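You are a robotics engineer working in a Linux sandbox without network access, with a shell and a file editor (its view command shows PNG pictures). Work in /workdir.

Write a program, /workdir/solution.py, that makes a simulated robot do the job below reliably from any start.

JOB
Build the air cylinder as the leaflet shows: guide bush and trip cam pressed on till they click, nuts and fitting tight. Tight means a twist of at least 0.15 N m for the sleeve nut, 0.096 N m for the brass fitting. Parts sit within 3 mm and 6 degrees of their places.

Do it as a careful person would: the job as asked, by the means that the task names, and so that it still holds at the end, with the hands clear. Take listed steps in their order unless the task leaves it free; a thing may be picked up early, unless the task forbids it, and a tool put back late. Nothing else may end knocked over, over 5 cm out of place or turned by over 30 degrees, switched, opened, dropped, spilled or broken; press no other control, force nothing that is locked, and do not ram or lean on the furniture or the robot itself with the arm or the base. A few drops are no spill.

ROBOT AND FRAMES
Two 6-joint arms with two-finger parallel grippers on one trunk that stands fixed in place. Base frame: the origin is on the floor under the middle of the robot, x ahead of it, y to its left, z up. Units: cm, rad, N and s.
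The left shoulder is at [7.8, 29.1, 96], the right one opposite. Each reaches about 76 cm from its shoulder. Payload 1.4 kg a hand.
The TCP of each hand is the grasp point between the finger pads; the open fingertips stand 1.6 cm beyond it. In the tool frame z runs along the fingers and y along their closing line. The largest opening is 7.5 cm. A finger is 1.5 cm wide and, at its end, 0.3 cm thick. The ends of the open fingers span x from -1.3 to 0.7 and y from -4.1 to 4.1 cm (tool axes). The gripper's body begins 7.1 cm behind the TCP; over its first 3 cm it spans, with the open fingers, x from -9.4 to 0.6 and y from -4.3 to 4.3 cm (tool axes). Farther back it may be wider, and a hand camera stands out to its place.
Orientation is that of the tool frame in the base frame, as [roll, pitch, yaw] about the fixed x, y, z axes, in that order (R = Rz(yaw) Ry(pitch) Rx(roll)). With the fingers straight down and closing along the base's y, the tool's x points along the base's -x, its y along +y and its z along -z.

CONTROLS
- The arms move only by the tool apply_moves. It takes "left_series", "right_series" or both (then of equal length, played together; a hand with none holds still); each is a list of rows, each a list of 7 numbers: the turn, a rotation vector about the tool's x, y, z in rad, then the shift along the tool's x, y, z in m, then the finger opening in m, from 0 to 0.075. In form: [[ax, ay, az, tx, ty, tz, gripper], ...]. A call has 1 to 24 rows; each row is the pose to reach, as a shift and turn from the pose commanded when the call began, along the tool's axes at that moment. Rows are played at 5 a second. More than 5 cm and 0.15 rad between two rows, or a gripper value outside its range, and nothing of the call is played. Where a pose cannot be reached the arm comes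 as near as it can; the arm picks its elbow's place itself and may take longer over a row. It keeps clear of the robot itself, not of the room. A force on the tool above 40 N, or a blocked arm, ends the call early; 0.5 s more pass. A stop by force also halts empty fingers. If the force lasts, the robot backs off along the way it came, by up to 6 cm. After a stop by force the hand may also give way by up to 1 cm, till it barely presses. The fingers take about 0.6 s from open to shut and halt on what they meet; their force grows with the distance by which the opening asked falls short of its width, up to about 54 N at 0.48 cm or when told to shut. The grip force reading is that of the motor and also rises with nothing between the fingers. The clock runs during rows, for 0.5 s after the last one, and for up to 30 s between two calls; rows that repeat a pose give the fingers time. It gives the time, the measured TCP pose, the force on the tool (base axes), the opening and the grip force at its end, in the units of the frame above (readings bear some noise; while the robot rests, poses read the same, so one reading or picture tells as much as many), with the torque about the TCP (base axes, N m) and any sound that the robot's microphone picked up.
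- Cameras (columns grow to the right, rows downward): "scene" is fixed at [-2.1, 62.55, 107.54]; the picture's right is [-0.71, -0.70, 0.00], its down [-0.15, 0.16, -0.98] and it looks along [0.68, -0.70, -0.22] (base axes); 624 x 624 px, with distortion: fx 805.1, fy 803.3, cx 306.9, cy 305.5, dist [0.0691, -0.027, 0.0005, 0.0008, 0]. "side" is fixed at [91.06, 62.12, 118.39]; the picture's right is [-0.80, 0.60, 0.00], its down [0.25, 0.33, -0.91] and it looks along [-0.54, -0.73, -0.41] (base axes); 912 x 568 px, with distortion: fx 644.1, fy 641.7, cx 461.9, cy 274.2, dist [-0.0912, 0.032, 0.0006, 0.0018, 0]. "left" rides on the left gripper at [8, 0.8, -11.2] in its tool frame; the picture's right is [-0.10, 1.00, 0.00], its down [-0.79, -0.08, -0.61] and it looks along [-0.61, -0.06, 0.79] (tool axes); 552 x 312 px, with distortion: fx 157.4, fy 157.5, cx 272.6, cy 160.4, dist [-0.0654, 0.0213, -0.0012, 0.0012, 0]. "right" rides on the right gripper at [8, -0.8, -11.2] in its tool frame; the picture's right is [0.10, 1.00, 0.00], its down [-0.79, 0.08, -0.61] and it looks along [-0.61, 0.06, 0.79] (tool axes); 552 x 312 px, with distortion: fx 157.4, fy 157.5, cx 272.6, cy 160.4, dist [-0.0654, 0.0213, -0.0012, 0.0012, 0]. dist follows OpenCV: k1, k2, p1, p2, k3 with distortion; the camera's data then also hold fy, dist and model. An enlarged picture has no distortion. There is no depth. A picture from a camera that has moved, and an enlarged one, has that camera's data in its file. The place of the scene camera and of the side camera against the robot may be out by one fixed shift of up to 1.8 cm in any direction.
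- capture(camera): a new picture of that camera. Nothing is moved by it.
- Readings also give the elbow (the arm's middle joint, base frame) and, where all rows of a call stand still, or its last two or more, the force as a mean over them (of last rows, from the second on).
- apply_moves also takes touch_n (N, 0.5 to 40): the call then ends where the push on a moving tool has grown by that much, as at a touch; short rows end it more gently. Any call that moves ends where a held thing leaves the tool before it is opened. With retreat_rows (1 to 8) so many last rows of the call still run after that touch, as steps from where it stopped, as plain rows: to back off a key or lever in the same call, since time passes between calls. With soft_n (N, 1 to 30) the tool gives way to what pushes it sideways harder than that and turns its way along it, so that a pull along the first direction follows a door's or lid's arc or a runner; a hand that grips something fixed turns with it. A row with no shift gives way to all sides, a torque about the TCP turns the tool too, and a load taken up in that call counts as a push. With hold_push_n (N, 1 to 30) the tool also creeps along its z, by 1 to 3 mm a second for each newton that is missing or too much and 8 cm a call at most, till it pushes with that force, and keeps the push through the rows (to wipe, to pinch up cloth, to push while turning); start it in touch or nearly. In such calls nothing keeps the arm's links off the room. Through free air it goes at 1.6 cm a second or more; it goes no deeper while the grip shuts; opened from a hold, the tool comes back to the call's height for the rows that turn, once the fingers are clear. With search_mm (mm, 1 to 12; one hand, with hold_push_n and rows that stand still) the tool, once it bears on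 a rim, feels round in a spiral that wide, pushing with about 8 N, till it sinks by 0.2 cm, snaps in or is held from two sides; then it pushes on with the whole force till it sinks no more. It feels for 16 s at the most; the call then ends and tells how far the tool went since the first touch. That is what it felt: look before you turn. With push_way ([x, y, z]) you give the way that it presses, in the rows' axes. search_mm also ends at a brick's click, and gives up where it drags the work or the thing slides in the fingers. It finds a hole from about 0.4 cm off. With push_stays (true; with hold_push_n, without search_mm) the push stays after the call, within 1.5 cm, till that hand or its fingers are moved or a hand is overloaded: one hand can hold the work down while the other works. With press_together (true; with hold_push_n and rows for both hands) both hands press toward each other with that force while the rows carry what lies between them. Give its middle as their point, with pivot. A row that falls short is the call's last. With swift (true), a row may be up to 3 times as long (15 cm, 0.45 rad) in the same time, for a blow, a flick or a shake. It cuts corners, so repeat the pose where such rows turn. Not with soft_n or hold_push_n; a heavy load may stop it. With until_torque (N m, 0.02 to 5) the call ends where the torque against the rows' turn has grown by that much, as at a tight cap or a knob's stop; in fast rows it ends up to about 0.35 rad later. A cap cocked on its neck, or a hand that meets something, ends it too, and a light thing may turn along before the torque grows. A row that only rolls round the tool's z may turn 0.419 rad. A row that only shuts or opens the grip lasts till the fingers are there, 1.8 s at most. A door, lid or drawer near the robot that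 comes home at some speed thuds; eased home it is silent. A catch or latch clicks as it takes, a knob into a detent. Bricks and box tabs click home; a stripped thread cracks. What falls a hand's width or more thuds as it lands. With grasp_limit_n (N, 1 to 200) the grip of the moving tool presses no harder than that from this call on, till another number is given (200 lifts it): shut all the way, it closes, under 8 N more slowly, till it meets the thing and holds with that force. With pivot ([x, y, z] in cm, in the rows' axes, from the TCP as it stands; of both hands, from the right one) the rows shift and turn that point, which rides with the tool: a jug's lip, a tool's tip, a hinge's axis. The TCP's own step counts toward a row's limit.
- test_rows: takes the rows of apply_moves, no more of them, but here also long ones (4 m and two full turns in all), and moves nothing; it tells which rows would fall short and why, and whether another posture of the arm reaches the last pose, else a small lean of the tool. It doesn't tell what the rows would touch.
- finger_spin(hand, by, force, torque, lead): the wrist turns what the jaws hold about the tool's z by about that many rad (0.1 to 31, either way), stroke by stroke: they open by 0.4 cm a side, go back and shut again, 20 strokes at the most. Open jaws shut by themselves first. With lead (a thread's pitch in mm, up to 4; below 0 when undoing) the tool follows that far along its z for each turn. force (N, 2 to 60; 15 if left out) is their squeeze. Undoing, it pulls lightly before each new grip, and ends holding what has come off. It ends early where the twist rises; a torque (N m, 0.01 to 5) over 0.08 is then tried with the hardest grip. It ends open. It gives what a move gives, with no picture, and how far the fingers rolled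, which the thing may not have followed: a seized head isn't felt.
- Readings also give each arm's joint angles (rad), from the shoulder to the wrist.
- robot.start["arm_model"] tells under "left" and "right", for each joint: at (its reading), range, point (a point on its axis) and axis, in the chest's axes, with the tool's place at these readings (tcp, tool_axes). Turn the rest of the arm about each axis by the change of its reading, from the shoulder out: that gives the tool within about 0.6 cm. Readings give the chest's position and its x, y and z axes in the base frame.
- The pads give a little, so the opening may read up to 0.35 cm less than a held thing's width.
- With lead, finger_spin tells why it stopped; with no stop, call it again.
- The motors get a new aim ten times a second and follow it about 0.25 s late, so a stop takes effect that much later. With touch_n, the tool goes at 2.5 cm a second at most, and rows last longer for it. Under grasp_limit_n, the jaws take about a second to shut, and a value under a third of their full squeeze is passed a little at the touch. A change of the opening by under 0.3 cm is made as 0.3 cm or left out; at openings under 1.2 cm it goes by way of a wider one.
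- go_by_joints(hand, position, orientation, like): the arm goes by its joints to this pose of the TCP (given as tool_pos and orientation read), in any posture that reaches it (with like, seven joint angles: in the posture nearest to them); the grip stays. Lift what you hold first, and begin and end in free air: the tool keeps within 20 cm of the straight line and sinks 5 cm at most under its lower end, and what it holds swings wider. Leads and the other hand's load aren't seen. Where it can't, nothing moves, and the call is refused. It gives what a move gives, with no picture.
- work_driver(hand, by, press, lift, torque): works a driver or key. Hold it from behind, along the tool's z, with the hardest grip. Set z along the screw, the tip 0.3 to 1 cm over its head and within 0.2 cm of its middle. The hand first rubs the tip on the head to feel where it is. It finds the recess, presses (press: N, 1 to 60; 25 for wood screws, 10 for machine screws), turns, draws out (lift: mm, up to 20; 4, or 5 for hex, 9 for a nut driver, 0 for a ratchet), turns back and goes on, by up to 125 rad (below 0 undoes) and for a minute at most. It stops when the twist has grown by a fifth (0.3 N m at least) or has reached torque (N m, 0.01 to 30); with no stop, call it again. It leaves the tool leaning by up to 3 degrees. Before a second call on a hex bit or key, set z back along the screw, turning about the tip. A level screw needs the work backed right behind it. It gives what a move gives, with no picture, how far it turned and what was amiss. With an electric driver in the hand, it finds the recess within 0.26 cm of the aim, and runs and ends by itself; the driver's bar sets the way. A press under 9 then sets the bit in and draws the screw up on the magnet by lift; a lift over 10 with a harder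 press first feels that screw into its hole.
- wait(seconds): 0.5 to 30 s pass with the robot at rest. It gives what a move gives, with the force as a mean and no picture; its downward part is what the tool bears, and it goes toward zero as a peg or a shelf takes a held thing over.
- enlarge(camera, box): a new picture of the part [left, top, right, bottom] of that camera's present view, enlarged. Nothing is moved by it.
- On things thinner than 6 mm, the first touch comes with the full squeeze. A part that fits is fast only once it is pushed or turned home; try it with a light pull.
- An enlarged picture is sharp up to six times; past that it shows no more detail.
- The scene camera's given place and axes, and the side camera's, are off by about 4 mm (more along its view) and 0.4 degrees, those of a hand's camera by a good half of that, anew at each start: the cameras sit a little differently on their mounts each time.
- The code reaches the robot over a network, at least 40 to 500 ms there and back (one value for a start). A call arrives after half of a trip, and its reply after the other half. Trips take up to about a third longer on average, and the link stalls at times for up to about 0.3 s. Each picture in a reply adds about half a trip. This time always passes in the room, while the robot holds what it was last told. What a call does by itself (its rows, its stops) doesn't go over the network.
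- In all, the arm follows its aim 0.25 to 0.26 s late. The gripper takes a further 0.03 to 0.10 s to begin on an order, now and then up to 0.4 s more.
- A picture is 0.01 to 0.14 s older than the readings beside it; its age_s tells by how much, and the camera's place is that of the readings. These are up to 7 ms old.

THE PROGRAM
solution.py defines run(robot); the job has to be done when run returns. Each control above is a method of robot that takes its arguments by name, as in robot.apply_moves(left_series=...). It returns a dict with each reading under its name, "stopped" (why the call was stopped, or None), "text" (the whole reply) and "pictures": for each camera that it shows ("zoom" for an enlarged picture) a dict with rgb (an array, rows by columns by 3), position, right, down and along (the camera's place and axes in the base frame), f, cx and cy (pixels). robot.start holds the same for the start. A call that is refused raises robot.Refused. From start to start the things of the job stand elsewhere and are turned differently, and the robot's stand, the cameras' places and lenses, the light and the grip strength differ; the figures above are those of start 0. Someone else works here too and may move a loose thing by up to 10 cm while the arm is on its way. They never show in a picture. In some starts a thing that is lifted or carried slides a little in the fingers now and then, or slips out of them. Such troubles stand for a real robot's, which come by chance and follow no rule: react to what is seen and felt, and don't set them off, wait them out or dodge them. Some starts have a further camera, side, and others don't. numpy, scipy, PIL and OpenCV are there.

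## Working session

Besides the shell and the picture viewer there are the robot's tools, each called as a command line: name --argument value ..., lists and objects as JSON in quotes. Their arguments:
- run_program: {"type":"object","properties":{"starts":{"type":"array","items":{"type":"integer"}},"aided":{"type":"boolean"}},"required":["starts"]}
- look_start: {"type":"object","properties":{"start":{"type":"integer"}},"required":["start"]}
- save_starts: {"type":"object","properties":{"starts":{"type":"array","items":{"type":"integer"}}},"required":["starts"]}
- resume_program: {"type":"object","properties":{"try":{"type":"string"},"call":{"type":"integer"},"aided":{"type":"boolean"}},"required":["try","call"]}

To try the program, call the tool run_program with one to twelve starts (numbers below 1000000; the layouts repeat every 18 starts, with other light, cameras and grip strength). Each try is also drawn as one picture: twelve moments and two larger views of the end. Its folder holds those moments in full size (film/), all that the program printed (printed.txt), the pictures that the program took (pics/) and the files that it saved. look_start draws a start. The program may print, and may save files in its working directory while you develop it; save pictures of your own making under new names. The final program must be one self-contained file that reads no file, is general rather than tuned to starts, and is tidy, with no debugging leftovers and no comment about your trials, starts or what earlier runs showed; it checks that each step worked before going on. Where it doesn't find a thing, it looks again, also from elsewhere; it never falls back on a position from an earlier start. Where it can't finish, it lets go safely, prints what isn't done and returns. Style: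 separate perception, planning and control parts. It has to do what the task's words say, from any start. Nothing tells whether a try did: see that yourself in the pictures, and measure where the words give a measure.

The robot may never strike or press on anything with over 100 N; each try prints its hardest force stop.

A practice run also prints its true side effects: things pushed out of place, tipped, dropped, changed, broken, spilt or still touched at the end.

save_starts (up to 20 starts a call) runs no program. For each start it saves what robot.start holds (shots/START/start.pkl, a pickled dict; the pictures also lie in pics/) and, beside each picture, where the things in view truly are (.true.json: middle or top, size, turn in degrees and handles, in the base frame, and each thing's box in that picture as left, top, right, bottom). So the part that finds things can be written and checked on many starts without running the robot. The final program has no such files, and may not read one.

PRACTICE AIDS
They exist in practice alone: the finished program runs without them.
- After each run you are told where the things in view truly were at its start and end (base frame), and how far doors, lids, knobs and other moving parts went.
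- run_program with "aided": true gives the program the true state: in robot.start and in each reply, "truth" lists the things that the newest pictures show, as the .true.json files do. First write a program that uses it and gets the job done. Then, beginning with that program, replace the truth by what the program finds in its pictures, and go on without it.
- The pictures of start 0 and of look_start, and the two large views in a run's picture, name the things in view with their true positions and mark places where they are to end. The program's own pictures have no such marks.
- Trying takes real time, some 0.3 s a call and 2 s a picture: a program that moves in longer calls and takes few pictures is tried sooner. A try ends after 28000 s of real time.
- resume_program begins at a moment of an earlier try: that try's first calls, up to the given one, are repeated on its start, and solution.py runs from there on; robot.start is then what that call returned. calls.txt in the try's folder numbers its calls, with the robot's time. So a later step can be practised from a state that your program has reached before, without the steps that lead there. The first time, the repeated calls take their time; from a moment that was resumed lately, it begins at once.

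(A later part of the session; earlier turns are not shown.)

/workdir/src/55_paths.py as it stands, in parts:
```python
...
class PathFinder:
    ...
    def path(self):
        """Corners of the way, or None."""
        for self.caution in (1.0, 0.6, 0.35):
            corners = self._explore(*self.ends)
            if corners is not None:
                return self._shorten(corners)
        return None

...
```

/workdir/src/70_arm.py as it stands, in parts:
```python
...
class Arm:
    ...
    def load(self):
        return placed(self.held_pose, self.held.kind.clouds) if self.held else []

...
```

```bash
cd /workdir && cat src/50_kinematics.py src/55_paths.py src/58_viewpoints.py
```

```text
# =============================================================================================
# Planning: the arms' kinematics
# =============================================================================================

class Chain:
    """Nominal kinematics of one arm in the base frame.

    Its six angles are azimuth, shoulder, elbow, wrist pitch, wrist yaw and roll; the last two are
    zero when the tool lies in the arm's plane with its x toward the robot.
    """

    def __init__(self, model, chest):
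        foot, shoulder, _, elbow, wrist, on_yaw, on_roll = np.array(model["point"], float)
        at, axes = np.array(model["at"], float), np.array(model["axis"], float)
        radial = unit((shoulder - foot) * [1, 1, 0])
        self.base = chest + [foot[0], foot[1], shoulder[2]]
        self.offset = (shoulder - foot) @ radial
        self.upper, self.fore = norm(elbow - shoulder), norm(wrist - elbow)
        self.crank = at[1] + at[3] - np.arctan2((wrist - elbow) @ radial, (wrist - elbow)[2])
        hub = on_roll + axes[6] * ((on_yaw - on_roll) @ axes[6])
        self.neck = norm(hub - wrist)
        self.tcp = np.array(model["tool_axes"], float) @ (np.array(model["tcp"], float) - hub)
        limits = np.array(model["range"], float)[[0, 1, 3, 4, 5, 6]]
        limits[0] = sorted(limits[0] * np.sign(axes[0][2]))
        limits[4] -= limits[4].mean()
        limits[2, 0] = self.crank + 0.3
        self.low, self.high = limits.T

    def links(self, angles):
        """A point on each joint's axis, these axes, and the tool's pose."""
        radial, lateral = heading(angles[0]), heading(angles[0] + np.pi / 2)
        leans = np.cumsum(angles[1:4]) - [0, self.crank, 0]
        ways = np.outer(np.sin(leans), radial) + np.outer(np.cos(leans), Z_AXIS)
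        shoulder = self.base + self.offset * radial
        elbow, wrist, hub = shoulder + np.cumsum(ways * [[self.upper], [self.fore], [self.neck]], 0)
        inward = cross(lateral, ways[2])
        axes = np.array([inward, lateral, ways[2]]).T @ rotation(X_AXIS * angles[4]) @ rotation(Z_AXIS * angles[5])
        return (np.array([self.base, shoulder, elbow, wrist, hub, hub]),
                np.array([Z_AXIS, lateral, lateral, lateral, inward, axes[:, 2]]), frame(hub + axes @ self.tcp, axes))

    def pose(self, angles):
        return self.links(angles)[2]

    def angles(self, poses):
        """The angles for one or many tool poses, whatever the limits; beyond reach the elbow's is negative."""
        x, y, z = poses[..., :3, 0], poses[..., :3, 1], poses[..., :3, 2]
        hub = poses[..., :3, 3] - poses[..., :3, :3] @ self.tcp - self.base
        azimuth = np.arctan2(hub[..., 1], hub[..., 0])
        cos, sin = np.cos(azimuth), np.sin(azimuth)
        pitch = np.arctan2(z[..., 0] * cos + z[..., 1] * sin, z[..., 2]) % (2 * np.pi)
        yaw = np.arcsin(np.clip(z[..., 0] * sin - z[..., 1] * cos, -1, 1))
        inward = np.stack([np.cos(pitch) * cos, np.cos(pitch) * sin, -np.sin(pitch)], -1)
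        roll = np.arctan2(-(y * inward).sum(-1), (x * inward).sum(-1))
        out = np.hypot(hub[..., 0], hub[..., 1]) - self.offset - self.neck * np.sin(pitch)
        up = hub[..., 2] - self.neck * np.cos(pitch)
        cosine = (out * out + up * up - self.upper ** 2 - self.fore ** 2) / (2 * self.upper * self.fore)
        bend = np.arccos(np.clip(cosine, -1, 1))
        shoulder = np.arctan2(out, up) - np.arctan2(self.fore * np.sin(bend), self.upper + self.fore * np.cos(bend))
        elbow = bend + self.crank
        return np.stack([azimuth, shoulder, np.where(cosine < 1, elbow, -cosine), pitch - shoulder - elbow, yaw, roll], -1)

    def leeway(self, angles):
        """How far the angles are from their limits."""
        return np.minimum(angles - self.low, self.high - angles).min(-1)


class Kinematics:
    """Where an arm's tool truly is in the kit frame, learnt from what the hand's camera sees.

    The errors are: an offset and a sag under the hand's weight for each joint, a shift and turn of
    the arm's base, and a shift and turn of the tool. What the last sighting leaves unexplained is
    kept as a local correction that fades with the distance from that posture.
    """

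    SPREADS = np.r_[0.02, 0.02, 0.02, 0.07, 0.05, 0.04, 0, 2e-4, 2e-4, 1e-3, 1e-3, 1e-3,
                    2.5, 2.5, 1.5, 0.006, 0.012, 0.012, 0.1, 0.1, 0.1, 0.003, 0.003, 0.003]
    SLACK = np.diag(np.r_[[0.05] * 3, [0.002] * 3] ** 2)
    HAND_CENTRE, FADE = (-3.5, 0, -12), 0.6

    def __init__(self, chain, kit_origin):
        self.chain, self.kit_origin = chain, kit_origin
        self.errors, self.covariance = np.zeros(24), np.diag(self.SPREADS ** 2)
        self.sightings = []
        self.local_angles, self.local_error = np.zeros(6), np.zeros(6)
        self._apply_errors()

    def _apply_errors(self):
        base = self.chain.base
        self.base = moved(frame(base - self.kit_origin), self.errors[12:18]) @ frame(-base)
        self.tool = moved(np.eye(4), self.errors[18:])

    def _levers(self, angles):
        points, axes, pose = self.chain.links(angles)
        arms = transform(pose, self.HAND_CENTRE) - points
        return axes[:, 1] * arms[:, 0] - axes[:, 0] * arms[:, 1]

    def _bias(self, angles):
        return self.errors[:6] + self.errors[6:12] * self._levers(angles)

    def _local(self, angles):
        return self.local_error * np.exp(-np.sum((angles - self.local_angles) ** 2) / self.FADE ** 2)

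    def links(self, angles):
        """As Chain.links, for read angles, in the kit frame."""
        points, axes, pose = self.chain.links(angles + self._bias(angles))
        return transform(self.base, points), axes @ self.base[:3, :3].T, self.base @ pose @ self.tool

    def pose(self, angles):
        return moved(self.links(angles)[2], self._local(angles))

    def rough_angles(self, poses):
        return self.chain.angles(inverse(self.base) @ poses @ inverse(self.tool)) - self.errors[:6]

    def angles(self, pose):
        """The angles to be read when the tool is truly at a pose."""
        angles = self.rough_angles(pose)
        for _ in range(2):
            angles = self.rough_angles(moved(pose, -self._local(angles))) + self.errors[:6] - self._bias(angles)
        return angles

    def leeway(self, angles):
        return np.minimum(self.chain.leeway(angles), self.chain.leeway(angles + self.errors[:6]) + 0.02)

    def _jacobian(self, angles):
        points, axes, pose = self.links(angles)
        joints = np.c_[np.cross(axes, pose[:3, 3] - points), axes].T
        base = np.eye(6)
        base[:3, 3:] = -cross_matrix(pose[:3, 3] - points[0])
        return pose, np.c_[joints, joints * self._levers(angles), base, np.kron(np.eye(2), pose[:3, :3])]

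    def uncertainty(self, angles):
        jacobian = self._jacobian(angles)[1]
        return jacobian @ self.covariance @ jacobian.T + self.SLACK

    def learn(self, angles, pose, covariance):
        """Takes in that the tool was seen at a pose while the joints read these angles."""
        others = [seen for seen in self.sightings if np.abs(seen[0] - angles).max() > 0.08]
        self.sightings = others[-50:] + [(angles, pose, np.linalg.inv(covariance + self.SLACK))]
        for _ in range(3 if len(self.sightings) < 4 else 1):
            information, pull = np.eye(24), -self.errors / np.maximum(self.SPREADS, 1e-9)
            for seen_angles, seen_pose, weight in self.sightings:
                expected, jacobian = self._jacobian(seen_angles)
                jacobian, miss = jacobian * self.SPREADS, difference(seen_pose, expected)
                weight = weight / max(1.0, np.sqrt(miss @ weight @ miss / 50)) if len(self.sightings) > 5 else weight
                information += jacobian.T @ weight @ jacobian
                pull += jacobian.T @ weight @ miss
            self.errors = self.errors + self.SPREADS * np.linalg.solve(information, pull)
            self.covariance = np.linalg.inv(information) * np.outer(self.SPREADS, self.SPREADS)
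            self._apply_errors()
        self.local_angles, self.local_error = angles, difference(pose, self.links(angles)[2])


def tool_axes(azimuth, tilt):
    """Tool orientation with a level closing line, whose fingers lean by tilt from straight down toward azimuth."""
    return rotation(Z_AXIS * azimuth) @ rotation(Y_AXIS * (np.pi - tilt))


# =============================================================================================
# Planning: clearance and paths
# =============================================================================================

class Obstacles:
    """Bodies, given as (shape, pose), that a moving arm has to keep clear of."""

    def __init__(self, bodies):
        self.planes, boxes = [], []
        for shape, pose in bodies:
            for hull in shape.hulls:
                normals, corners = hull.normals @ pose[:3, :3].T, transform(pose, hull.corners)
                self.planes.append(np.c_[normals, hull.offsets - normals @ pose[:3, 3]].astype(np.float32))
                boxes.append((corners.min(0), corners.max(0)))
        self.low, self.high = np.array(boxes).transpose(1, 0, 2)

    def clearance(self, clouds, enough=2.0, hopeless=0.0):
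        """The least gap to clouds of balls, each given as (4 x n centres, radius), up to enough."""
        for centres, radius in clouds:
            gaps = np.maximum(self.low - centres[:3].max(1), centres[:3].min(1) - self.high).max(1) - radius
            for index in np.argsort(gaps):
                if gaps[index] >= enough or enough < hopeless:
                    break
                enough = min(enough, float((self.planes[index] @ centres).max(0).min()) - radius)
        return enough


class ArmBody:
    """The room that one arm takes up."""

    FINGER_CLOUDS = {side: [(cloud([p for p in finger.skin(0.3) if p[2] > -2.4]), 0.0),
                            (cloud([p for p in finger.skin(0.75) if p[2] < -2.2]), 0.2)]
                     for side, finger in FINGERS.items()}
    PALM_CLOUD = (cloud([p for p in PALM.skin(0.75) if p[2] > -10.9]), 0.2)
    MOTOR_CLOUD = (cloud([(-4.4, 0, z) for z in (-11, -13, -15, -17)]), 3.1)

    def __init__(self, kinematics, camera_offset):
        self.kinematics, self.camera_arm = kinematics, camera_arm_shape(camera_offset)
        self.palm_clouds = [self.PALM_CLOUD, (cloud(self.camera_arm.skin(0.75)), 0.35), self.MOTOR_CLOUD]

    def hand_clouds(self, pose, opening):
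        fingers = [placed(pose @ frame((0, side * opening / 2, 0)), clouds) for side, clouds in self.FINGER_CLOUDS.items()]
        return [*itertools.chain(*zip(*fingers)), *placed(pose, self.palm_clouds)]

    @staticmethod
    def limbs(points, axes):
        """Start, end and radius of the upper arm, the forearm, the neck and the wrist's motor."""
        return [(points[1], points[2], 4.2), (points[2], points[3], 3.6), (points[3], points[4] - 4 * axes[4], 3.6),
                (points[4] - 3 * axes[4], points[4] - 6.2 * axes[4], 3.6)]

    def clouds(self, angles, opening, load=(), pose=None):
        """The moving part of the arm; load holds clouds in the tool frame."""
        points, axes, rough_pose = self.kinematics.links(angles)
        pose = rough_pose if pose is None else pose
        limbs = np.vstack([np.linspace(start, end, int(norm(end - start) / 3) + 2)
                           for start, end, _ in self.limbs(points, axes)[1:]])
        return [*self.hand_clouds(pose, opening), *placed(pose, load), (cloud(limbs), 3.8)]

    def hand_bodies(self, pose, opening):
        return [*finger_bodies(pose, opening), (PALM, pose), (self.camera_arm, pose)]

    def limb_bodies(self, angles):
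        shape = Shape()
        for limb in self.limbs(*self.kinematics.links(angles)[:2]):
            shape.add_limb(*limb)
        return [(shape, np.eye(4))]


class PathFinder:
    """Finds a way through joint space that keeps well clear, but for where it starts and ends."""

    LEVERS, MARGIN = np.array([55, 55, 45, 26, 19, 14]), 2.5

    def __init__(self, clearance, low, high, start, goal):
        self.clearance, self.low, self.high, self.ends = clearance, low, high, np.array([start, goal])
        self.end_gaps = np.array([clearance(start), clearance(goal)])
        self.random, self.caution = np.random.default_rng(0), 1.0

    def length(self, a, b):
        return np.linalg.norm((b - a) * self.LEVERS, axis=-1)

    def margin(self, angles):
        least = np.minimum(self.end_gaps - 0.05, 0.8 * self.caution * self.end_gaps)
        return min(self.caution * self.MARGIN, *(least + 0.08 * self.caution * self.length(self.ends, angles)))

    def reach(self, a, b):
        """The share of the straight way from a to b that is free."""
        length, done, share = self.length(a, b) + 1e-6, 0.0, 0.0
        while True:
            angles = a + (b - a) * share
            gap, margin = self.clearance(angles), self.margin(angles)
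            if gap < margin:
                return done
            if share == 1:
                return 1.0
            done, share = share, min(1.0, share + max(0.6, gap - 0.6 * margin) / length)

    def path(self):
        """Corners of the way, or None."""
        for self.caution in (1.0, 0.6, 0.35):
            corners = self._explore(*self.ends)
            if corners is not None:
                return self._shorten(corners)
        return None

    def _explore(self, start, goal):
        if self.reach(start, goal) == 1:
            return [start, goal]
        trees = [[[start]], [[goal]]]
        for attempt in range(200):
            spread = min(0.25 + 0.01 * attempt, 1.0)
            aim = start + (goal - start) * self.random.uniform() + self.random.normal(size=6) * spread
            aim, ends = np.clip(aim - [0, 0.25, 0, 0, 0, 0], self.low, self.high), [None, None]
            for index in (attempt % 2, 1 - attempt % 2):
                branch = trees[index][int(np.argmin(self.length(np.array([b[-1] for b in trees[index]]), aim)))]
                share = self.reach(branch[-1], aim)
                aim = branch[-1] + (aim - branch[-1]) * share
                ends[index] = branch + [aim]
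                if share > 0:
                    trees[index].append(ends[index])
            if share == 1:
                return ends[0] + ends[1][-2::-1]
        return None

    def _shorten(self, corners):
        for _ in range(3):
            points = [corners[0]] + [p for a, b in zip(corners, corners[1:]) for p in ((a + b) / 2, b)]
            corners, index = [points[-1]], len(points) - 1
            while index > 0:
                index = next(i for i in range(index) if i == index - 1 or self.reach(points[i], points[index]) == 1)
                corners.append(points[index])
        return corners[::-1]


def leeway_cost(leeway):
    """Grows as a posture nears the joints' limits, and is endless at them."""
    return np.where(leeway > 0.05, 4 * np.maximum(0.25 - leeway, 0), np.inf)


def viewpoint(body, mount, target, distance, direction_cost, obstacles, occluders):
    """A free posture from which a hand's camera sees the target past its fingers, or None.

    direction_cost rates the directions from the camera to the target.
    """
    axes = np.array([tool_axes(azimuth, tilt) for azimuth in np.radians(np.arange(0, 360, 15))
                     for tilt in (-0.3, 0, 0.2, 0.4, 0.6, 0.9)])
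    rays = unit([(x, y, 1) for x, y in ((0, -0.25), (0, -0.6), (-0.7, -0.6), (0.7, -0.6), (-0.7, -0.2), (0.7, -0.2))])
    stretches = np.array([0.85, 1.0, 1.2, 1.5])
    which, ray, stretch = np.indices((len(axes), len(rays), len(stretches))).reshape(3, -1)
    directions = np.einsum("nij,nj->ni", axes[which], rays[ray] @ mount[:3, :3].T)
    eyes = target - directions * distance * stretches[stretch, None]
    poses = np.tile(np.eye(4), (len(which), 1, 1))
    poses[:, :3, :3], poses[:, :3, 3] = axes[which], eyes - axes[which] @ mount[:3, 3]
    angles = body.kinematics.rough_angles(poses)
    costs = (direction_cost(directions) + np.abs(np.log(stretches[stretch])) + 0.15 * np.abs(rays[ray, 0])
             + leeway_cost(body.kinematics.leeway(angles) - 0.03))
    for index in np.argsort(costs)[:np.isfinite(costs).sum()][:400]:
        if (obstacles.clearance(body.clouds(angles[index], FULL_OPENING), 3.1, 3.0) > 3.0
                and not hidden_by(occluders, target[None], eyes[index], -0.3)[0]):
            return angles[index]
    return None


def parking_angles(body, eyes, area):
    """A posture away from the work that hides little of the area from these places."""
    outward = np.sign(body.kinematics.chain.base[1])

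    def cost(angles):
        bodies = body.hand_bodies(body.kinematics.pose(angles), FULL_OPENING) + body.limb_bodies(angles)
        return sum(hidden_by(bodies, area, eye).mean() for eye in eyes) + 0.05 * (abs(angles[0]) - angles[1])

    return min((np.array([outward * azimuth, shoulder, elbow, 1.2, 0, 0]) for azimuth in (0.2, 0.7, 1.3)
                for shoulder, elbow in ((-0.5, 1.9), (-0.8, 1.7), (-0.4, 1.1))), key=cost)
```

```bash
cd /workdir && cat src/37_finding.py; grep -n "^def \|^class \|    def " src/30_vision.py; grep -v "find \| hand \|travel" runs/016_start46/log.txt | sed 's/  */ /g' | cut -c1-240 | head -30
```

```text
def mat_colour(views):
    """The logarithm of the mat's colour in views of one camera, or None where they show little of it."""
    xs, ys = np.meshgrid(np.arange(*MAT_X) + 0.5, np.arange(*MAT_Y) + 0.5)
    points, colours = np.c_[xs.ravel(), ys.ravel(), np.zeros(xs.size)], []
    for view in views:
        pixels = view.project(points)
        colours.append(sample(view.rgb, pixels[None])[0][view.shows(pixels)].astype(float))
    colours = np.log(np.vstack(colours) + 6)
    colours = colours[(colours[:, 1] - colours[:, 0] > 0.15) & (colours[:, 1] - colours[:, 2] > -0.02)]
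    return np.median(colours, 0) if len(colours) > 20 else None


def tint_of(colours, reference):
    """Redness, blueness and brightness of colours against a reference."""
    red, green, blue = np.moveaxis(np.log(colours.astype(np.float32) + 6) - reference.astype(np.float32), -1, 0)
    return np.stack([red - green, blue - green, green], -1)


class ColourVolume:
    """For a grid of places over the table: how well the views agree that they have a part's colour."""

    STEP = 0.45

    def __init__(self, views, low, high, solids):
        self.low, self.shape = np.array(low, float), np.ceil(np.subtract(high, low) / self.STEP).astype(int)
        points = self.low + np.indices(self.shape).reshape(3, -1).T * self.STEP
        self.open = points[:, 2] > floor_under(points) + 0.1
        self.points, self.groups = points, []
        self.fill(solids)
        references = {camera: mat_colour([view for view in views if view.camera == camera])
                      for camera in {view.camera for view in views}}
        for eye in {tuple(view.eye) for view in views if references[view.camera] is not None}:
            group = sorted((view for view in views if tuple(view.eye) == eye), key=lambda view: view.focal[0])
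            colours, seen = np.zeros((len(points), 3), np.uint8), np.zeros(len(points), bool)
            for view in group:
                pixels = view.project(points)
                shown = np.flatnonzero(view.shows(pixels))
                column, row = (pixels[shown] + 0.5).astype(int).T
                colours[shown], seen[shown] = cv2.blur(view.rgb, (3, 3))[row, column] if view.focal[0] > 300 else view.rgb[row, column], True
            self.groups.append((group[0], tint_of(colours, references[group[0].camera]), seen))

    def fill(self, bodies, margin=0.15):
        """Rules out the places within bodies."""
        for shape, pose in bodies:
            for hull in shape.hulls:
                corners = transform(pose, hull.corners)
                first = np.clip((corners.min(0) - margin - self.low) // self.STEP, 0, self.shape).astype(int)
                last = np.clip((corners.max(0) + margin - self.low) // self.STEP + 1, 0, self.shape).astype(int)
                near = np.arange(len(self.open)).reshape(self.shape)[tuple(map(slice, first, last))].ravel()
                self.open[near[hull.distance(transform(inverse(pose), self.points[near])) < margin]] = False

    def agreement(self, kind, bodies):
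        """For each place the share of the views that see a part's colour there, squared; and as much
        for those places alone whose colour the bodies behind them cannot account for."""
        matches = np.array([seen & ((tints >= kind.tint[:, 0]) & (tints <= kind.tint[:, 1])).all(1)
                            for _, tints, seen in self.groups])
        likely = np.flatnonzero(self.open & (matches.sum(0) >= max(2, len(matches) // 3)))
        agreement, witnesses = np.zeros((2, len(self.points)), np.float32)
        clear = np.array([seen[likely] for _, _, seen in self.groups])
        for shown, (view, _, _) in zip(clear, self.groups):
            shown[shown] = ~hidden_by([*view.blockers, *bodies], self.points[likely[shown]], view.eye)
        agreement[likely] = ((matches[:, likely] & clear).sum(0) / (clear.sum(0) + 0.6)) ** 2
        for match, (view, _, _) in zip(matches, self.groups):
            which = np.flatnonzero(match & (agreement > 0.25))
            behind = view.eye + (self.points[which] - view.eye) * view.eye[2] / (view.eye[2] - self.points[which, 2:])
            witnesses[which] += not kind.grey or (
                ~hidden_by([*view.blockers, *bodies], behind, view.eye, -0.3) & (TABLE.distance(behind - Z_AXIS) < 0))
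        return agreement.reshape(self.shape), agreement * (witnesses >= 2)

    def look_up(self, values, points):
        cells = ((points - self.low) / self.STEP + 0.5).astype(np.int32)
        inside = ((cells >= 0) & (cells < self.shape)).all(-1)
        return np.where(inside, values.take(cells @ np.array(values.strides, np.int32) // values.itemsize, mode="clip"), 0)


def floor_under(points):
    """Height of the table, the mat or the base plate under points."""
    x, y = points[..., 0], points[..., 1]
    on_mat = (x > MAT_X[0]) & (x < MAT_X[1]) & (np.abs(y) < MAT_Y[1])
    return np.where((np.abs(x) < PLATE[0]) & (np.abs(y) < PLATE[1]), PLATE[2], np.where(on_mat, 0, TABLE_Z))


def height_over_floor(kind, pose):
    points = placed(pose, kind.clouds)[0][0][:3].T
    return float((points[:, 2] - floor_under(points)).min())


class PartFinder:
    """Finds loose parts: by their colour where they may be, and by their edges how they lie."""

    LEAST_MERIT, SURE_MERIT = 0.6, 0.85

    def __init__(self, views, low, high, bodies):
        self.views, self.bodies, self.random = views, list(bodies), np.random.default_rng(0)
        self.volume = ColourVolume(views, low, high, bodies)

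    def take(self, kind, pose):
        """Sets a part down as known."""
        self.bodies.append((kind.shape, pose))
        self.volume.fill(self.bodies[-1:], 0.35)

    def find(self, kind, count=1):
        """The poses of up to so many parts of a kind."""
        (agreement, seeds), found, poses = self.volume.agreement(kind, self.bodies), [], []
        proposals = self.propose(kind, agreement, seeds) if seeds.any() else []
        proposals = [pose for pose, score in proposals if score > 0.4 * proposals[0][1]]
        while proposals and len(found) < count + 6 and sum(merit > self.SURE_MERIT for _, merit in found) < count:
            near = [norm(transform(pose, kind.heart) - transform(proposals[0], kind.heart)) < 2.0 for pose in proposals]
            found.append(self.confirm(kind, agreement, list(itertools.compress(proposals, near))))
            proposals = [pose for pose, done in zip(proposals, near) if not done]
        self.log = [(round(float(m), 2), p[:3, 3].round(1).tolist(), p[:3, 2].round(1).tolist()) for p, m in found]
        for pose, merit in sorted(found, key=lambda entry: -entry[1]):
            if merit > self.LEAST_MERIT and len(poses) < count and all(norm(pose[:3, 3] - p[:3, 3]) > 1.5 for p in poses):
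                poses.append(pose)
                self.take(kind, pose)
        return poses

    def filling(self, kind, agreement, places, axes):
        """How much more of its colour there is within a part than round it, for many poses."""
        inner, outer = (self.volume.look_up(agreement, places[:, None] + probes @ axes.transpose(0, 2, 1)).mean(1)
                        for probes in (kind.core, kind.shell))
        return inner - outer

    def propose(self, kind, agreement, seeds):
        """Poses on the table in which a part would fill a patch of its colour, with their scores."""
        random, feet = self.random, kind.corners[::1 + len(kind.corners) // 40]

        def rate(places, axes):
            lowest = places[:, None] + feet @ axes.transpose(0, 2, 1)
            places = places + Z_AXIS * (floor_under(lowest) - lowest[..., 2]).max(1)[:, None]
            return places, self.filling(kind, agreement, places, axes)

        weights, count, tries = seeds.astype(float) ** 2, int(4000 * kind.radius), 12
        tilts = np.where(random.random(count) < 0.6, random.choice(kind.rests, count), np.arccos(random.uniform(-1, 1, count)))
        axes = Rotation.from_euler("ZYZ", np.c_[random.uniform(0, 7, count), tilts, random.uniform(0, 7, count)]).as_matrix()
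        places, scores = rate(self.volume.points[random.choice(len(weights), count, p=weights / weights.sum())]
                              - np.einsum("nij,nj->ni", axes, random.choice(kind.core, count)), axes)
        best = distinct(kind, places, axes, scores, 150)
        places, axes, scores = places[best], axes[best], scores[best]
        for spread in (0.5, 0.5, 0.35, 0.25, 0.15) if best else ():
            turns = random.normal(size=(len(places) * tries, 3)) * spread * (0.6 / kind.radius if kind.radius > 3 else 0)
            new_axes = Rotation.from_rotvec(turns).as_matrix() @ axes.repeat(tries, 0)
            new_places, new_scores = rate(places.repeat(tries, 0) + random.normal(size=turns.shape) * spread, new_axes)
            pick = new_scores.reshape(-1, tries).argmax(1) + np.arange(len(places)) * tries
            better = new_scores[pick] > scores
            for old, new in ((places, new_places), (axes, new_axes), (scores, new_scores)):
                old[better] = new[pick][better]
        return [(frame(places[i], axes[i]), scores[i]) for i in distinct(kind, places, axes, scores, 120)]

    def confirm(self, kind, agreement, poses):
        """The best pose that a fit from about these poses leads to, and its merit."""
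        def merit(fit):
            filling = self.filling(kind, agreement, fit.pose[None, :3, 3], fit.pose[None, :3, :3])[0]
            return (fit.share / kind.clarity * min(1, fit.expected / 60) * np.clip(filling / 0.3, 0, 1) ** 0.5
                    * (1 - 0.4 * np.clip((abs(height_over_floor(kind, fit.pose)) - 0.1) / 0.5, 0, 1)))

        def rough(start):
            heart = frame(kind.heart)
            start = fit_part(kind.bulk, start @ heart, views[:5], (0.7, 0.45, 0.25), loose, pixel_spacing=6)
            if kind.heart.any():
                return fit_part(kind.shape, start.pose @ inverse(heart), views[:5], (1.0, 0.5, 0.25), loose, pixel_spacing=8)
            return start

        def polish(starts):
            return max((fit_part(kind.shape, fit.pose, views, (0.3, 0.2, 0.12, 0.07), loose)
                        for fit in sorted(map(rough, starts), key=merit)[-2:]), key=merit)

        centre, loose = transform(poses[0], kind.heart), stiffness(0.6, 0.35)
        views = views_for(kind, self.views, centre, self.bodies)
        resting = [rotation(Z_AXIS * azimuth) @ rotation(Y_AXIS * rest) for rest in kind.rests
                   for azimuth in (kind.SPINS[::3] if 0 < rest < np.pi else [0] if kind.round else kind.SPINS[:6])]
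        best = polish(poses[:5] + [frame(centre - axes @ kind.heart, axes) for axes in resting])
        for attempt in range(4):
            if merit(best) < 0.35 or (attempt > 0 and merit(best) > self.SURE_MERIT):
                break
            flips = [best.pose @ frame(2 * kind.heart + Z_AXIS * shift, rotation(X_AXIS * np.pi))
                     for shift in (-1, -0.5, 0, 0.5, 1)]
            nudges = [moved(best.pose, self.random.normal(size=6) * np.repeat([0.4, 0.7 / kind.radius], 3)) for _ in range(6)]
            nudges.append(shifted(best.pose, -Z_AXIS * height_over_floor(kind, best.pose)))
            best = max(best, polish(nudges if attempt else flips), key=merit)
        return best.pose, merit(best)


def distinct(kind, places, axes, scores, most):
    """Indices of the best poses, leaving out those much like a better one."""
    chosen, scores, hearts = [], scores.copy(), places + axes @ kind.heart
    while len(chosen) < most and scores.max(initial=0) > 0:
        best = int(np.argmax(scores))
        chosen.append(best)
        near = np.linalg.norm(hearts - hearts[best], axis=1) < 1.5
        likeness = axes[:, :, 2] @ axes[best, :, 2]
        scores[near] *= 0.93
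        scores[near & ((np.abs(likeness) if kind.reversible else likeness) > 0.87)] = 0
    return chosen
6:def camera_pose(picture):
12:class View:
15:    def __init__(self, camera, picture, pose, blockers=()):
25:    def eye(self):
28:    def project(self, points):
43:    def rays(self, pixels):
50:    def shows(self, pixels, border=0):
53:    def scale_at(self, point):
58:def sample(image, pixels):
64:def visible_edges(view, shape, pose, occluders, spacing):
75:class Marks:
84:    def __init__(self, view, points, tangents, reach, line_width=None, weight=1.0):
109:    def jacobian(self, about):
114:class Fit:
117:    def __init__(self, pose, covariance, expected, found):
121:    def spread_at(self, point):
127:def stiffness(shift, turn, axes=None):
133:def narrowing(first, last):
139:def align(pose, find_marks, tolerances, prior_information, prior=None, sign=1):
170:def body_marks(view, shape, pose, occluders, tolerance, weight=1.0, line_width=None, pixel_spacing=4):
181:def fit_camera(views, pose, prior_information, tolerances, landmarks=(), carried=(), occluders=()):
189:    def set_pose(candidate):
193:    def find_marks(candidate, tolerance):
210:def fit_mount(pictures, openings, mount):
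212:    def find_marks(candidate, tolerance):
222:def mat_likeness(view):
229:def find_kit(views):
246:def aim_at_mat(view, span):
 272 671 #522 PLAN sleeve nut 0.9 [r t9 l-80 r2 c0.0 at [-13.3 -25.4 1.1]] [r t80 l-80 r4 c0.7 at [-2.2 2.2 15.1]]
 279 678 #528 lying sleeve nut merit 0.80 n 714 [ 0.039 0.206 -0. -0.002 -0.005 -0.003] | at [-13.3 -25.19 1.08] tilt 89.7 | true [-13.3 -25.2 1.1] tilt 90
 284 685 #531 settle right [[-1.8, -0.7, -0.3], [1.2, -0.3, -0.5], [0.2, 0.1, -0.3]]
 287 688 #532 grip sleeve nut width 2.11 of 2.20 force 15.5
 299 695 #538 held sleeve nut merit 0.75 n 522 [ 0.034 -0.015 -0.103 0.001 -0.014 0.008] spread 0.004 | at [-2.1 2.27 19.27] tilt 1.7 | true [-2.1 2.4 19.3] tilt 1
 302 699 #539 settle right [[-0.4, 0.1, -0.7]]
 305 700 #540 down: asked foot 14.80 read foot [-2.103 2.257 15.065] [-1.0, -0.8, 1.0] true [-2.1 2.3 16.6] yaw 161.0 tilt 1
 306 700 #541 down: asked foot 14.60 read foot [-2.064 2.248 15.052] [-2.3, 0.0, 2.1] true [-2.1 2.3 16.6] yaw 161.0 tilt 1
 312 700 #545 held sleeve nut merit 0.66 n 513 [-0.072 0.038 0.118 -0.003 0.005 -0.016] spread 0.004 | at [-2.02 2.1 16.5 ] tilt 1.0 | true [-2.1 2.3 16.6] tilt 1
 321 705 #547 reply: None {'heard': 'thud'}
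 325 705 #551 lying sleeve nut merit 0.24 n 683 [ 0.24 0.131 -0.092 0.354 -0.108 -0.002] | at [-1.69 2.3 16.57] tilt 20.2 | true [-7.8 13. 1. ] tilt 77
 325 705 #551 STATE on
 325 705 #551 stroke [r t40 l40 r2 c0.6 at [-2.2 2.2 16.2]] 1.308996938995747 1.5707963267948966
 334 715 #557 lying sleeve nut merit 0.24 n 895 [ 0.028 0.248 0.017 0.088 -0.071 -0.016] | at [-1.66 2.55 16.58] tilt 26.2 | true [-7.8 13. 1. ] tilt 77
 338 722 #561 settle right [[1.2, -0.0, 0.5], [-0.9, -1.7, 1.2], [0.3, -0.3, 1.7], [-0.5, -0.7, -0.5]]
 343 731 #563 turn 0 miss [ 0.123 -0.166 0.041 0.009 0.011 0.009] F [-2.5, -2.8, -0.5] T [0.01, 0.0, 0.02] w 0.0 true [-7.8 13. 1. ] yaw 16.0 tilt 77
 348 741 #565 turn 1 miss [ 0.03 -0.13 0.081 0.007 0.008 0.005] F [-2.1, -3.0, -0.6] T [-0.02, 0.0, 0.04] w 0.0 true [-7.8 13. 1. ] yaw 16.0 tilt 77
 354 751 #567 turn 2 miss [ 0.029 -0.121 0.055 0.007 0.009 0.007] F [-1.8, -3.2, -0.3] T [0.02, -0.02, 0.04] w 0.0 true [-7.8 13. 1. ] yaw 16.0 tilt 77
 360 760 #569 turn 3 miss [ 0.102 -0.062 0.029 0.007 0.006 0.005] F [-1.0, -0.1, -0.2] T [0.05, 0.01, 0.04] w 0.0 true [-7.8 13. 1. ] yaw 16.0 tilt 77
 366 770 #571 turn 4 miss [ 0.068 -0.04 0.129 0.008 0.013 0.007] F [0.4, 0.7, -0.3] T [0.03, -0.03, 0.04] w 0.0 true [-7.8 13. 1. ] yaw 16.0 tilt 77
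 371 780 #573 turn 5 miss [ 0.023 -0.112 0.054 0.005 0.014 0.002] F [-2.1, -2.9, -0.8] T [0.02, 0.01, 0.03] w 0.0 true [-7.8 13. 1. ] yaw 16.0 tilt 77
 379 789 #575 turn 6 miss [ 0.068 -0.171 0.071 0.008 0.012 0.007] F [-1.5, -1.1, -0.7] T [0.01, 0.02, -0.04] w 0.0 true [-7.8 13. 1. ] yaw 16.0 tilt 77
 384 799 #577 turn 7 miss [0.159 0.076 0.088 0.011 0.01 0.008] F [2.0, 1.5, 0.5] T [-0.04, 0.01, -0.01] w 0.0 true [-7.8 13. 1. ] yaw 16.0 tilt 77
 391 809 #579 turn 8 miss [-0.003 -0.165 0.058 0.01 0.012 0.011] F [-1.2, -3.6, -1.0] T [0.03, -0.03, 0.02] w 0.0 true [-7.8 13. 1. ] yaw 16.0 tilt 77
 397 818 #581 turn 9 miss [ 0.037 -0.106 0.043 0.005 0.009 0.002] F [-2.0, -2.7, -1.0] T [-0.03, -0.02, 0.02] w 0.0 true [-7.8 13. 1. ] yaw 16.0 tilt 77
 402 828 #583 turn 10 miss [-0.022 -0.077 0.19 0.011 0.012 0.009] F [0.4, -0.4, -0.3] T [0.0, 0.01, 0.02] w 0.0 true [-7.8 13. 1. ] yaw 16.0 tilt 77
 410 838 #585 turn 11 miss [ 0.044 -0.019 0.03 0.006 0.013 0.008] F [-2.8, -2.5, -1.3] T [0.0, 0.01, 0.0] w 0.0 true [-7.8 13. 1. ] yaw 16.0 tilt 77
 416 847 #587 turn 12 miss [-0.087 -0.052 0.131 0.009 0.01 0.011] F [-0.9, -2.8, -1.2] T [-0.01, 0.01, 0.05] w 0.0 true [-7.8 13. 1. ] yaw 16.0 tilt 77
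 422 857 #589 turn 13 miss [ 0.005 -0.071 0.07 0.009 0.01 0.007] F [-1.8, -2.9, -0.8] T [0.0, 0.01, 0.07] w 0.0 true [-7.8 13. 1. ] yaw 16.0 tilt 77
 428 867 #591 turn 14 miss [-0.054 -0.182 0.026 0.008 0.008 0.008] F [-1.5, -1.5, 0.4] T [0.03, 0.02, 0.03] w 0.0 true [-7.8 13. 1. ] yaw 16.0 tilt 77
```

```bash
cd /workdir && ls; ls runs; ls runs/016_start46 runs/016_start46/fits; python - <<'E'
import json
d=json.load(open('shots/0/pics/000_side.true.json')) if __import__('os').path.exists('shots/0/pics/000_side.true.json') else None
import glob
print(glob.glob('shots/0/pics/*'))
if d:
    for t in (d if isinstance(d,list) else d.get('things',d)):
        print(t)
E
```

```text
build.sh
dev
pics
runs
shots
solution.py
src
start0
001_start0
003_start0
004_start10
004_start11
004_start13
004_start14
004_start16
004_start3
004_start4
004_start5
004_start7
004_start9
005_start0
005_start11
005_start13
006_start10
006_start11
006_start9
007_start0
007_start15
008_start19
008_start31
009_start19
009_start31
010_start18
010_start20
010_start21
010_start22
010_start23
010_start24
010_start25
010_start26
011_start27
011_start28
011_start29
011_start30
011_start32
011_start33
011_start34
011_start35
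012_start46
012_start52
013_start52
014_start46
015_start52
016_start46
runs/016_start46:
calls.txt
film
film.png
fits
log.txt
pics
printed.txt
solution.py
state_on_551.pkl
state_turned_626.pkl
trace.txt

runs/016_start46/fits:
0528.jpg
0538.jpg
0545.jpg
0551.jpg
0557.jpg
0626.jpg
['shots/0/pics/000_scene.png', 'shots/0/pics/000_left.json', 'shots/0/pics/000_left.png', 'shots/0/pics/000_side.true.json', 'shots/0/pics/000_scene.json', 'shots/0/pics/000_scene.true.json', 'shots/0/pics/000_right.true.json', 'shots/0/pics/000_right.png', 'shots/0/pics/000_left.true.json', 'shots/0/pics/000_side.json', 'shots/0/pics/000_right.json', 'shots/0/pics/000_side.png']
{'name': 'buffer ring', 'centre': [42.3, 17.9, 75.3], 'size': [3.2, 3.2, 1.0], 'yaw': -109.0, 'tilt': 0, 'foot_top_z': [74.8, 75.8], 'box': [559, 367, 587, 389]}
{'name': 'cylinder barrel', 'centre': [51.5, 25.0, 79.0], 'size': [4.4, 4.4, 8.4], 'yaw': -35.0, 'tilt': 0, 'foot_top_z': [74.8, 83.2], 'box': [538, 361, 588, 455]}
{'name': 'rodded piston', 'centre': [71.1, 12.4, 81.0], 'size': [3.7, 3.7, 12.4], 'yaw': -96.0, 'tilt': 0, 'foot_top_z': [74.8, 87.2], 'box': [312, 344, 351, 462]}
{'name': 'return spring', 'centre': [68.8, 2.8, 77.8], 'size': [2.4, 2.4, 5.9], 'yaw': -57.0, 'tilt': 0, 'foot_top_z': [74.8, 80.7], 'box': [297, 350, 321, 405]}
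{'name': 'front cap', 'centre': [65.3, 26.4, 76.4], 'size': [5.8, 5.8, 3.2], 'yaw': 15.0, 'tilt': 0, 'foot_top_z': [74.8, 78.0], 'box': [415, 462, 505, 541]}
{'name': 'nylon washer', 'centre': [46.6, 8.8, 75.9], 'size': [1.6, 1.6, 0.4], 'yaw': -90.0, 'tilt': 0, 'foot_top_z': [75.7, 76.1], 'box': [490, 348, 503, 357]}
{'name': 'nylon washer', 'centre': [46.6, 3.6, 75.9], 'size': [1.6, 1.6, 0.4], 'yaw': -90.0, 'tilt': 0, 'foot_top_z': [75.7, 76.1], 'box': [465, 332, 478, 340]}
{'name': 'nylon washer', 'centre': [46.6, -1.6, 75.9], 'size': [1.6, 1.6, 0.4], 'yaw': -90.0, 'tilt': 0, 'foot_top_z': [75.7, 76.1], 'box': [443, 316, 454, 324]}
{'name': 'nylon washer', 'centre': [46.6, -6.8, 75.9], 'size': [1.6, 1.6, 0.4], 'yaw': -90.0, 'tilt': 0, 'foot_top_z': [75.7, 76.1], 'box': [421, 303, 433, 310]}
{'name': 'guide bush', 'centre': [51.8, 18.8, 75.7], 'size': [2.3, 2.3, 1.9], 'yaw': 175.0, 'tilt': 0, 'foot_top_z': [74.8, 76.7], 'box': [507, 394, 529, 418]}
{'name': 'sleeve nut', 'centre': [52.6, -13.0, 75.9], 'size': [2.2, 2.2, 3.0], 'yaw': -133.0, 'tilt': 90, 'foot_top_z': [74.8, 77.0], 'box': [359, 293, 376, 313]}
{'name': 'sleeve nut', 'centre': [41.9, 2.6, 75.9], 'size': [2.2, 2.2, 3.0], 'yaw': -62.0, 'tilt': 90, 'foot_top_z': [74.8, 77.0], 'box': [483, 315, 508, 333]}
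{'name': 'sleeve nut', 'centre': [67.3, -15.7, 75.9], 'size': [2.2, 2.2, 3.0], 'yaw': -155.0, 'tilt': 90, 'foot_top_z': [74.8, 77.0], 'box': [252, 315, 276, 336]}
{'name': 'sleeve nut', 'centre': [41.8, -21.5, 75.9], 'size': [2.2, 2.2, 3.0], 'yaw': -164.0, 'tilt': 90, 'foot_top_z': [74.8, 77.0], 'box': [391, 258, 411, 274]}
{'name': 'trip cam', 'centre': [35.6, -5.9, 75.2], 'size': [2.4, 2.4, 2.4], 'yaw': 131.0, 'tilt': 123, 'foot_top_z': [73.4, 77.1], 'box': [480, 282, 501, 300]}
{'name': 'brass fitting', 'centre': [39.8, -11.3, 75.7], 'size': [1.8, 1.8, 3.3], 'yaw': -85.0, 'tilt': 90, 'foot_top_z': [74.8, 76.6], 'box': [438, 277, 457, 292]}
```

View /workdir/runs/016_start46/fits/0545.jpg

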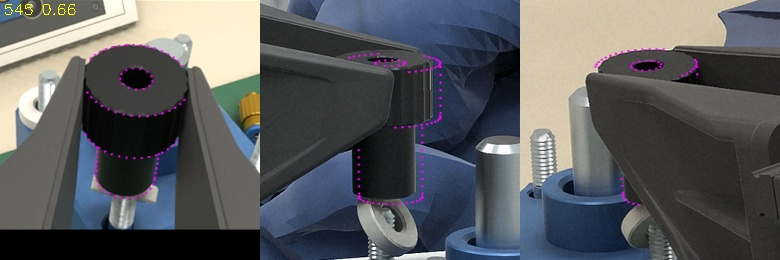

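```bash
cd /workdir && ls pics | head -50; ls runs/016_start46/pics | tail -40 | tr '\n' ' '; sed -n 8,22p runs/016_start46/trace.txt | cut -c1-260
```

```text
579_right.json 579_right.png 580_zoom.json 580_zoom.png 581_zoom.json 581_zoom.png 582_zoom.json 582_zoom.png 586_right.json 586_right.png 587_zoom.json 587_zoom.png 588_zoom.json 588_zoom.png 589_zoom.json 589_zoom.png 593_right.json 593_right.png 594_zoom.json 594_zoom.png 595_zoom.json 595_zoom.png 596_zoom.json 596_zoom.png 599_right.json 599_right.png 600_zoom.json 600_zoom.png 601_zoom.json 601_zoom.png 602_zoom.json 602_zoom.png 674_right.json 674_right.png 675_zoom.json 675_zoom.png 676_zoom.json 676_zoom.png 677_zoom.json 677_zoom.png 534 695.1 apply_moves right 7 [  0.224   0.022  -0.522 -12.201  -1.299  -9.137   0.   ] {} pos [39.95, 0.32, 95.83] F [0.0, -1.8, 0.5] T [0.01, 0.02, 0.0] w 2.11 16.1 None {}
539 698.7 apply_moves right 5 [-0.006  0.006 -0.003 -2.838 -0.046  0.493  0.   ] {} pos [39.83, 0.3, 93.07] F [-0.3, -2.8, 0.8] T [0.0, 0.05, -0.04] w 2.11 15.1 None {}
540 699.5 apply_moves right 1 [ 0.    -0.    -0.    -0.199 -0.002  0.029  0.   ] {} pos [39.88, 0.35, 93.07] F [-1.0, -0.8, 1.0] T [-0.03, 0.06, -0.02] w 2.11 16.2 None {}
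541 700.3 apply_moves right 1 [ 0.    -0.    -0.    -0.199 -0.002  0.029  0.   ] {} pos [39.9, 0.35, 93.04] F [-2.3, 0.0, 2.1] T [0.0, 0.04, -0.06] w 2.11 16.0 None {}
546 703.2 apply_moves right 1 [-0.003  0.008 -0.     0.397 -0.096  0.032  0.   ] {} pos [39.99, 0.41, 93.22] F [-1.4, 0.9, -0.5] T [0.02, -0.04, 0.01] w 2.11 15.7 None {}
547 705.2 apply_moves right 7 [ 0.003  0.    -0.001  4.323 -0.038 -0.553  3.6  ] {} pos [40.19, 0.45, 97.42] F [-0.2, 3.0, -1.6] T [0.01, 0.01, 0.01] w 3.63 0.0 None {'heard': 'thud'}
552 713.1 apply_moves right 22 [-0.534 -1.176  1.922  4.435  4.414 -2.826  3.6  ] {} pos [36.29, -2.38, 102.49] F [-1.2, -2.2, -1.2] T [0.0, -0.01, -0.06] w 3.63 0.1 None {}
553 714.6 apply_moves right 4 [-0.169 -0.129  0.125 -0.453 -1.5    7.767  3.6  ] {} pos [41.89, -0.99, 97.28] F [-0.2, 0.5, 1.9] T [-0.02, 0.04, -0.01] w 3.63 0.1 None {}
558 717.9 apply_moves right 5 [-0.008  0.008 -0.005  1.932  0.342  1.788  3.6  ] {} pos [41.58, -0.96, 94.58] F [0.0, 0.3, 0.6] T [-0.02, 0.0, -0.06] w 3.63 0.0 None {}
559 719.3 apply_moves right 4 [ 0.     0.    -0.    -0.068 -0.076  0.016  3.6  ] {} pos [41.79, -0.79, 94.52] F [-1.2, -1.3, 1.4] T [-0.02, 0.05, -0.02] w 3.63 0.1 None {}
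560 720.7 apply_moves right 4 [ 0.     0.    -0.     0.037 -0.037 -0.127  3.6  ] {} pos [41.67, -0.93, 94.46] F [1.2, 0.3, 0.4] T [-0.01, 0.02, 0.01] w 3.63 0.0 None {}
561 722.1 apply_moves right 4 [ 0.     0.    -0.    -0.065 -0.034 -0.073  3.6  ] {} pos [41.75, -0.9, 94.68] F [0.4, -0.7, 0.5] T [-0.01, 0.01, 0.03] w 3.63 0.1 None {}
562 724.7 apply_moves right 10 [-0.845 -0.052 -1.016  0.225 -0.452  1.128  3.1  ] {} pos [42.54, -0.88, 93.73] F [-1.5, -0.9, -0.9] T [0.0, 0.04, -0.04] w 3.02 0.1 None {}
563 731.4 apply_moves right 22 [ 1.816  0.14   2.23  -1.441  0.746  0.809  0.   ] {'grasp_limit_n': 10} pos [41.14, -0.05, 93.91] F [-2.5, -2.8, -0.5] T [0.01, 0.0, 0.02] w 0.0 7.0 None {}
564 734.4 apply_moves right 11 [-1.816 -0.14  -2.23  -1.196  0.321  1.331  3.1  ] {'swift': True} pos [42.68, -0.82, 93.72] F [-0.1, -0.1, 0.1] T [0.0, 0.0, 0.0] w 3.09 0.0 None {}
```

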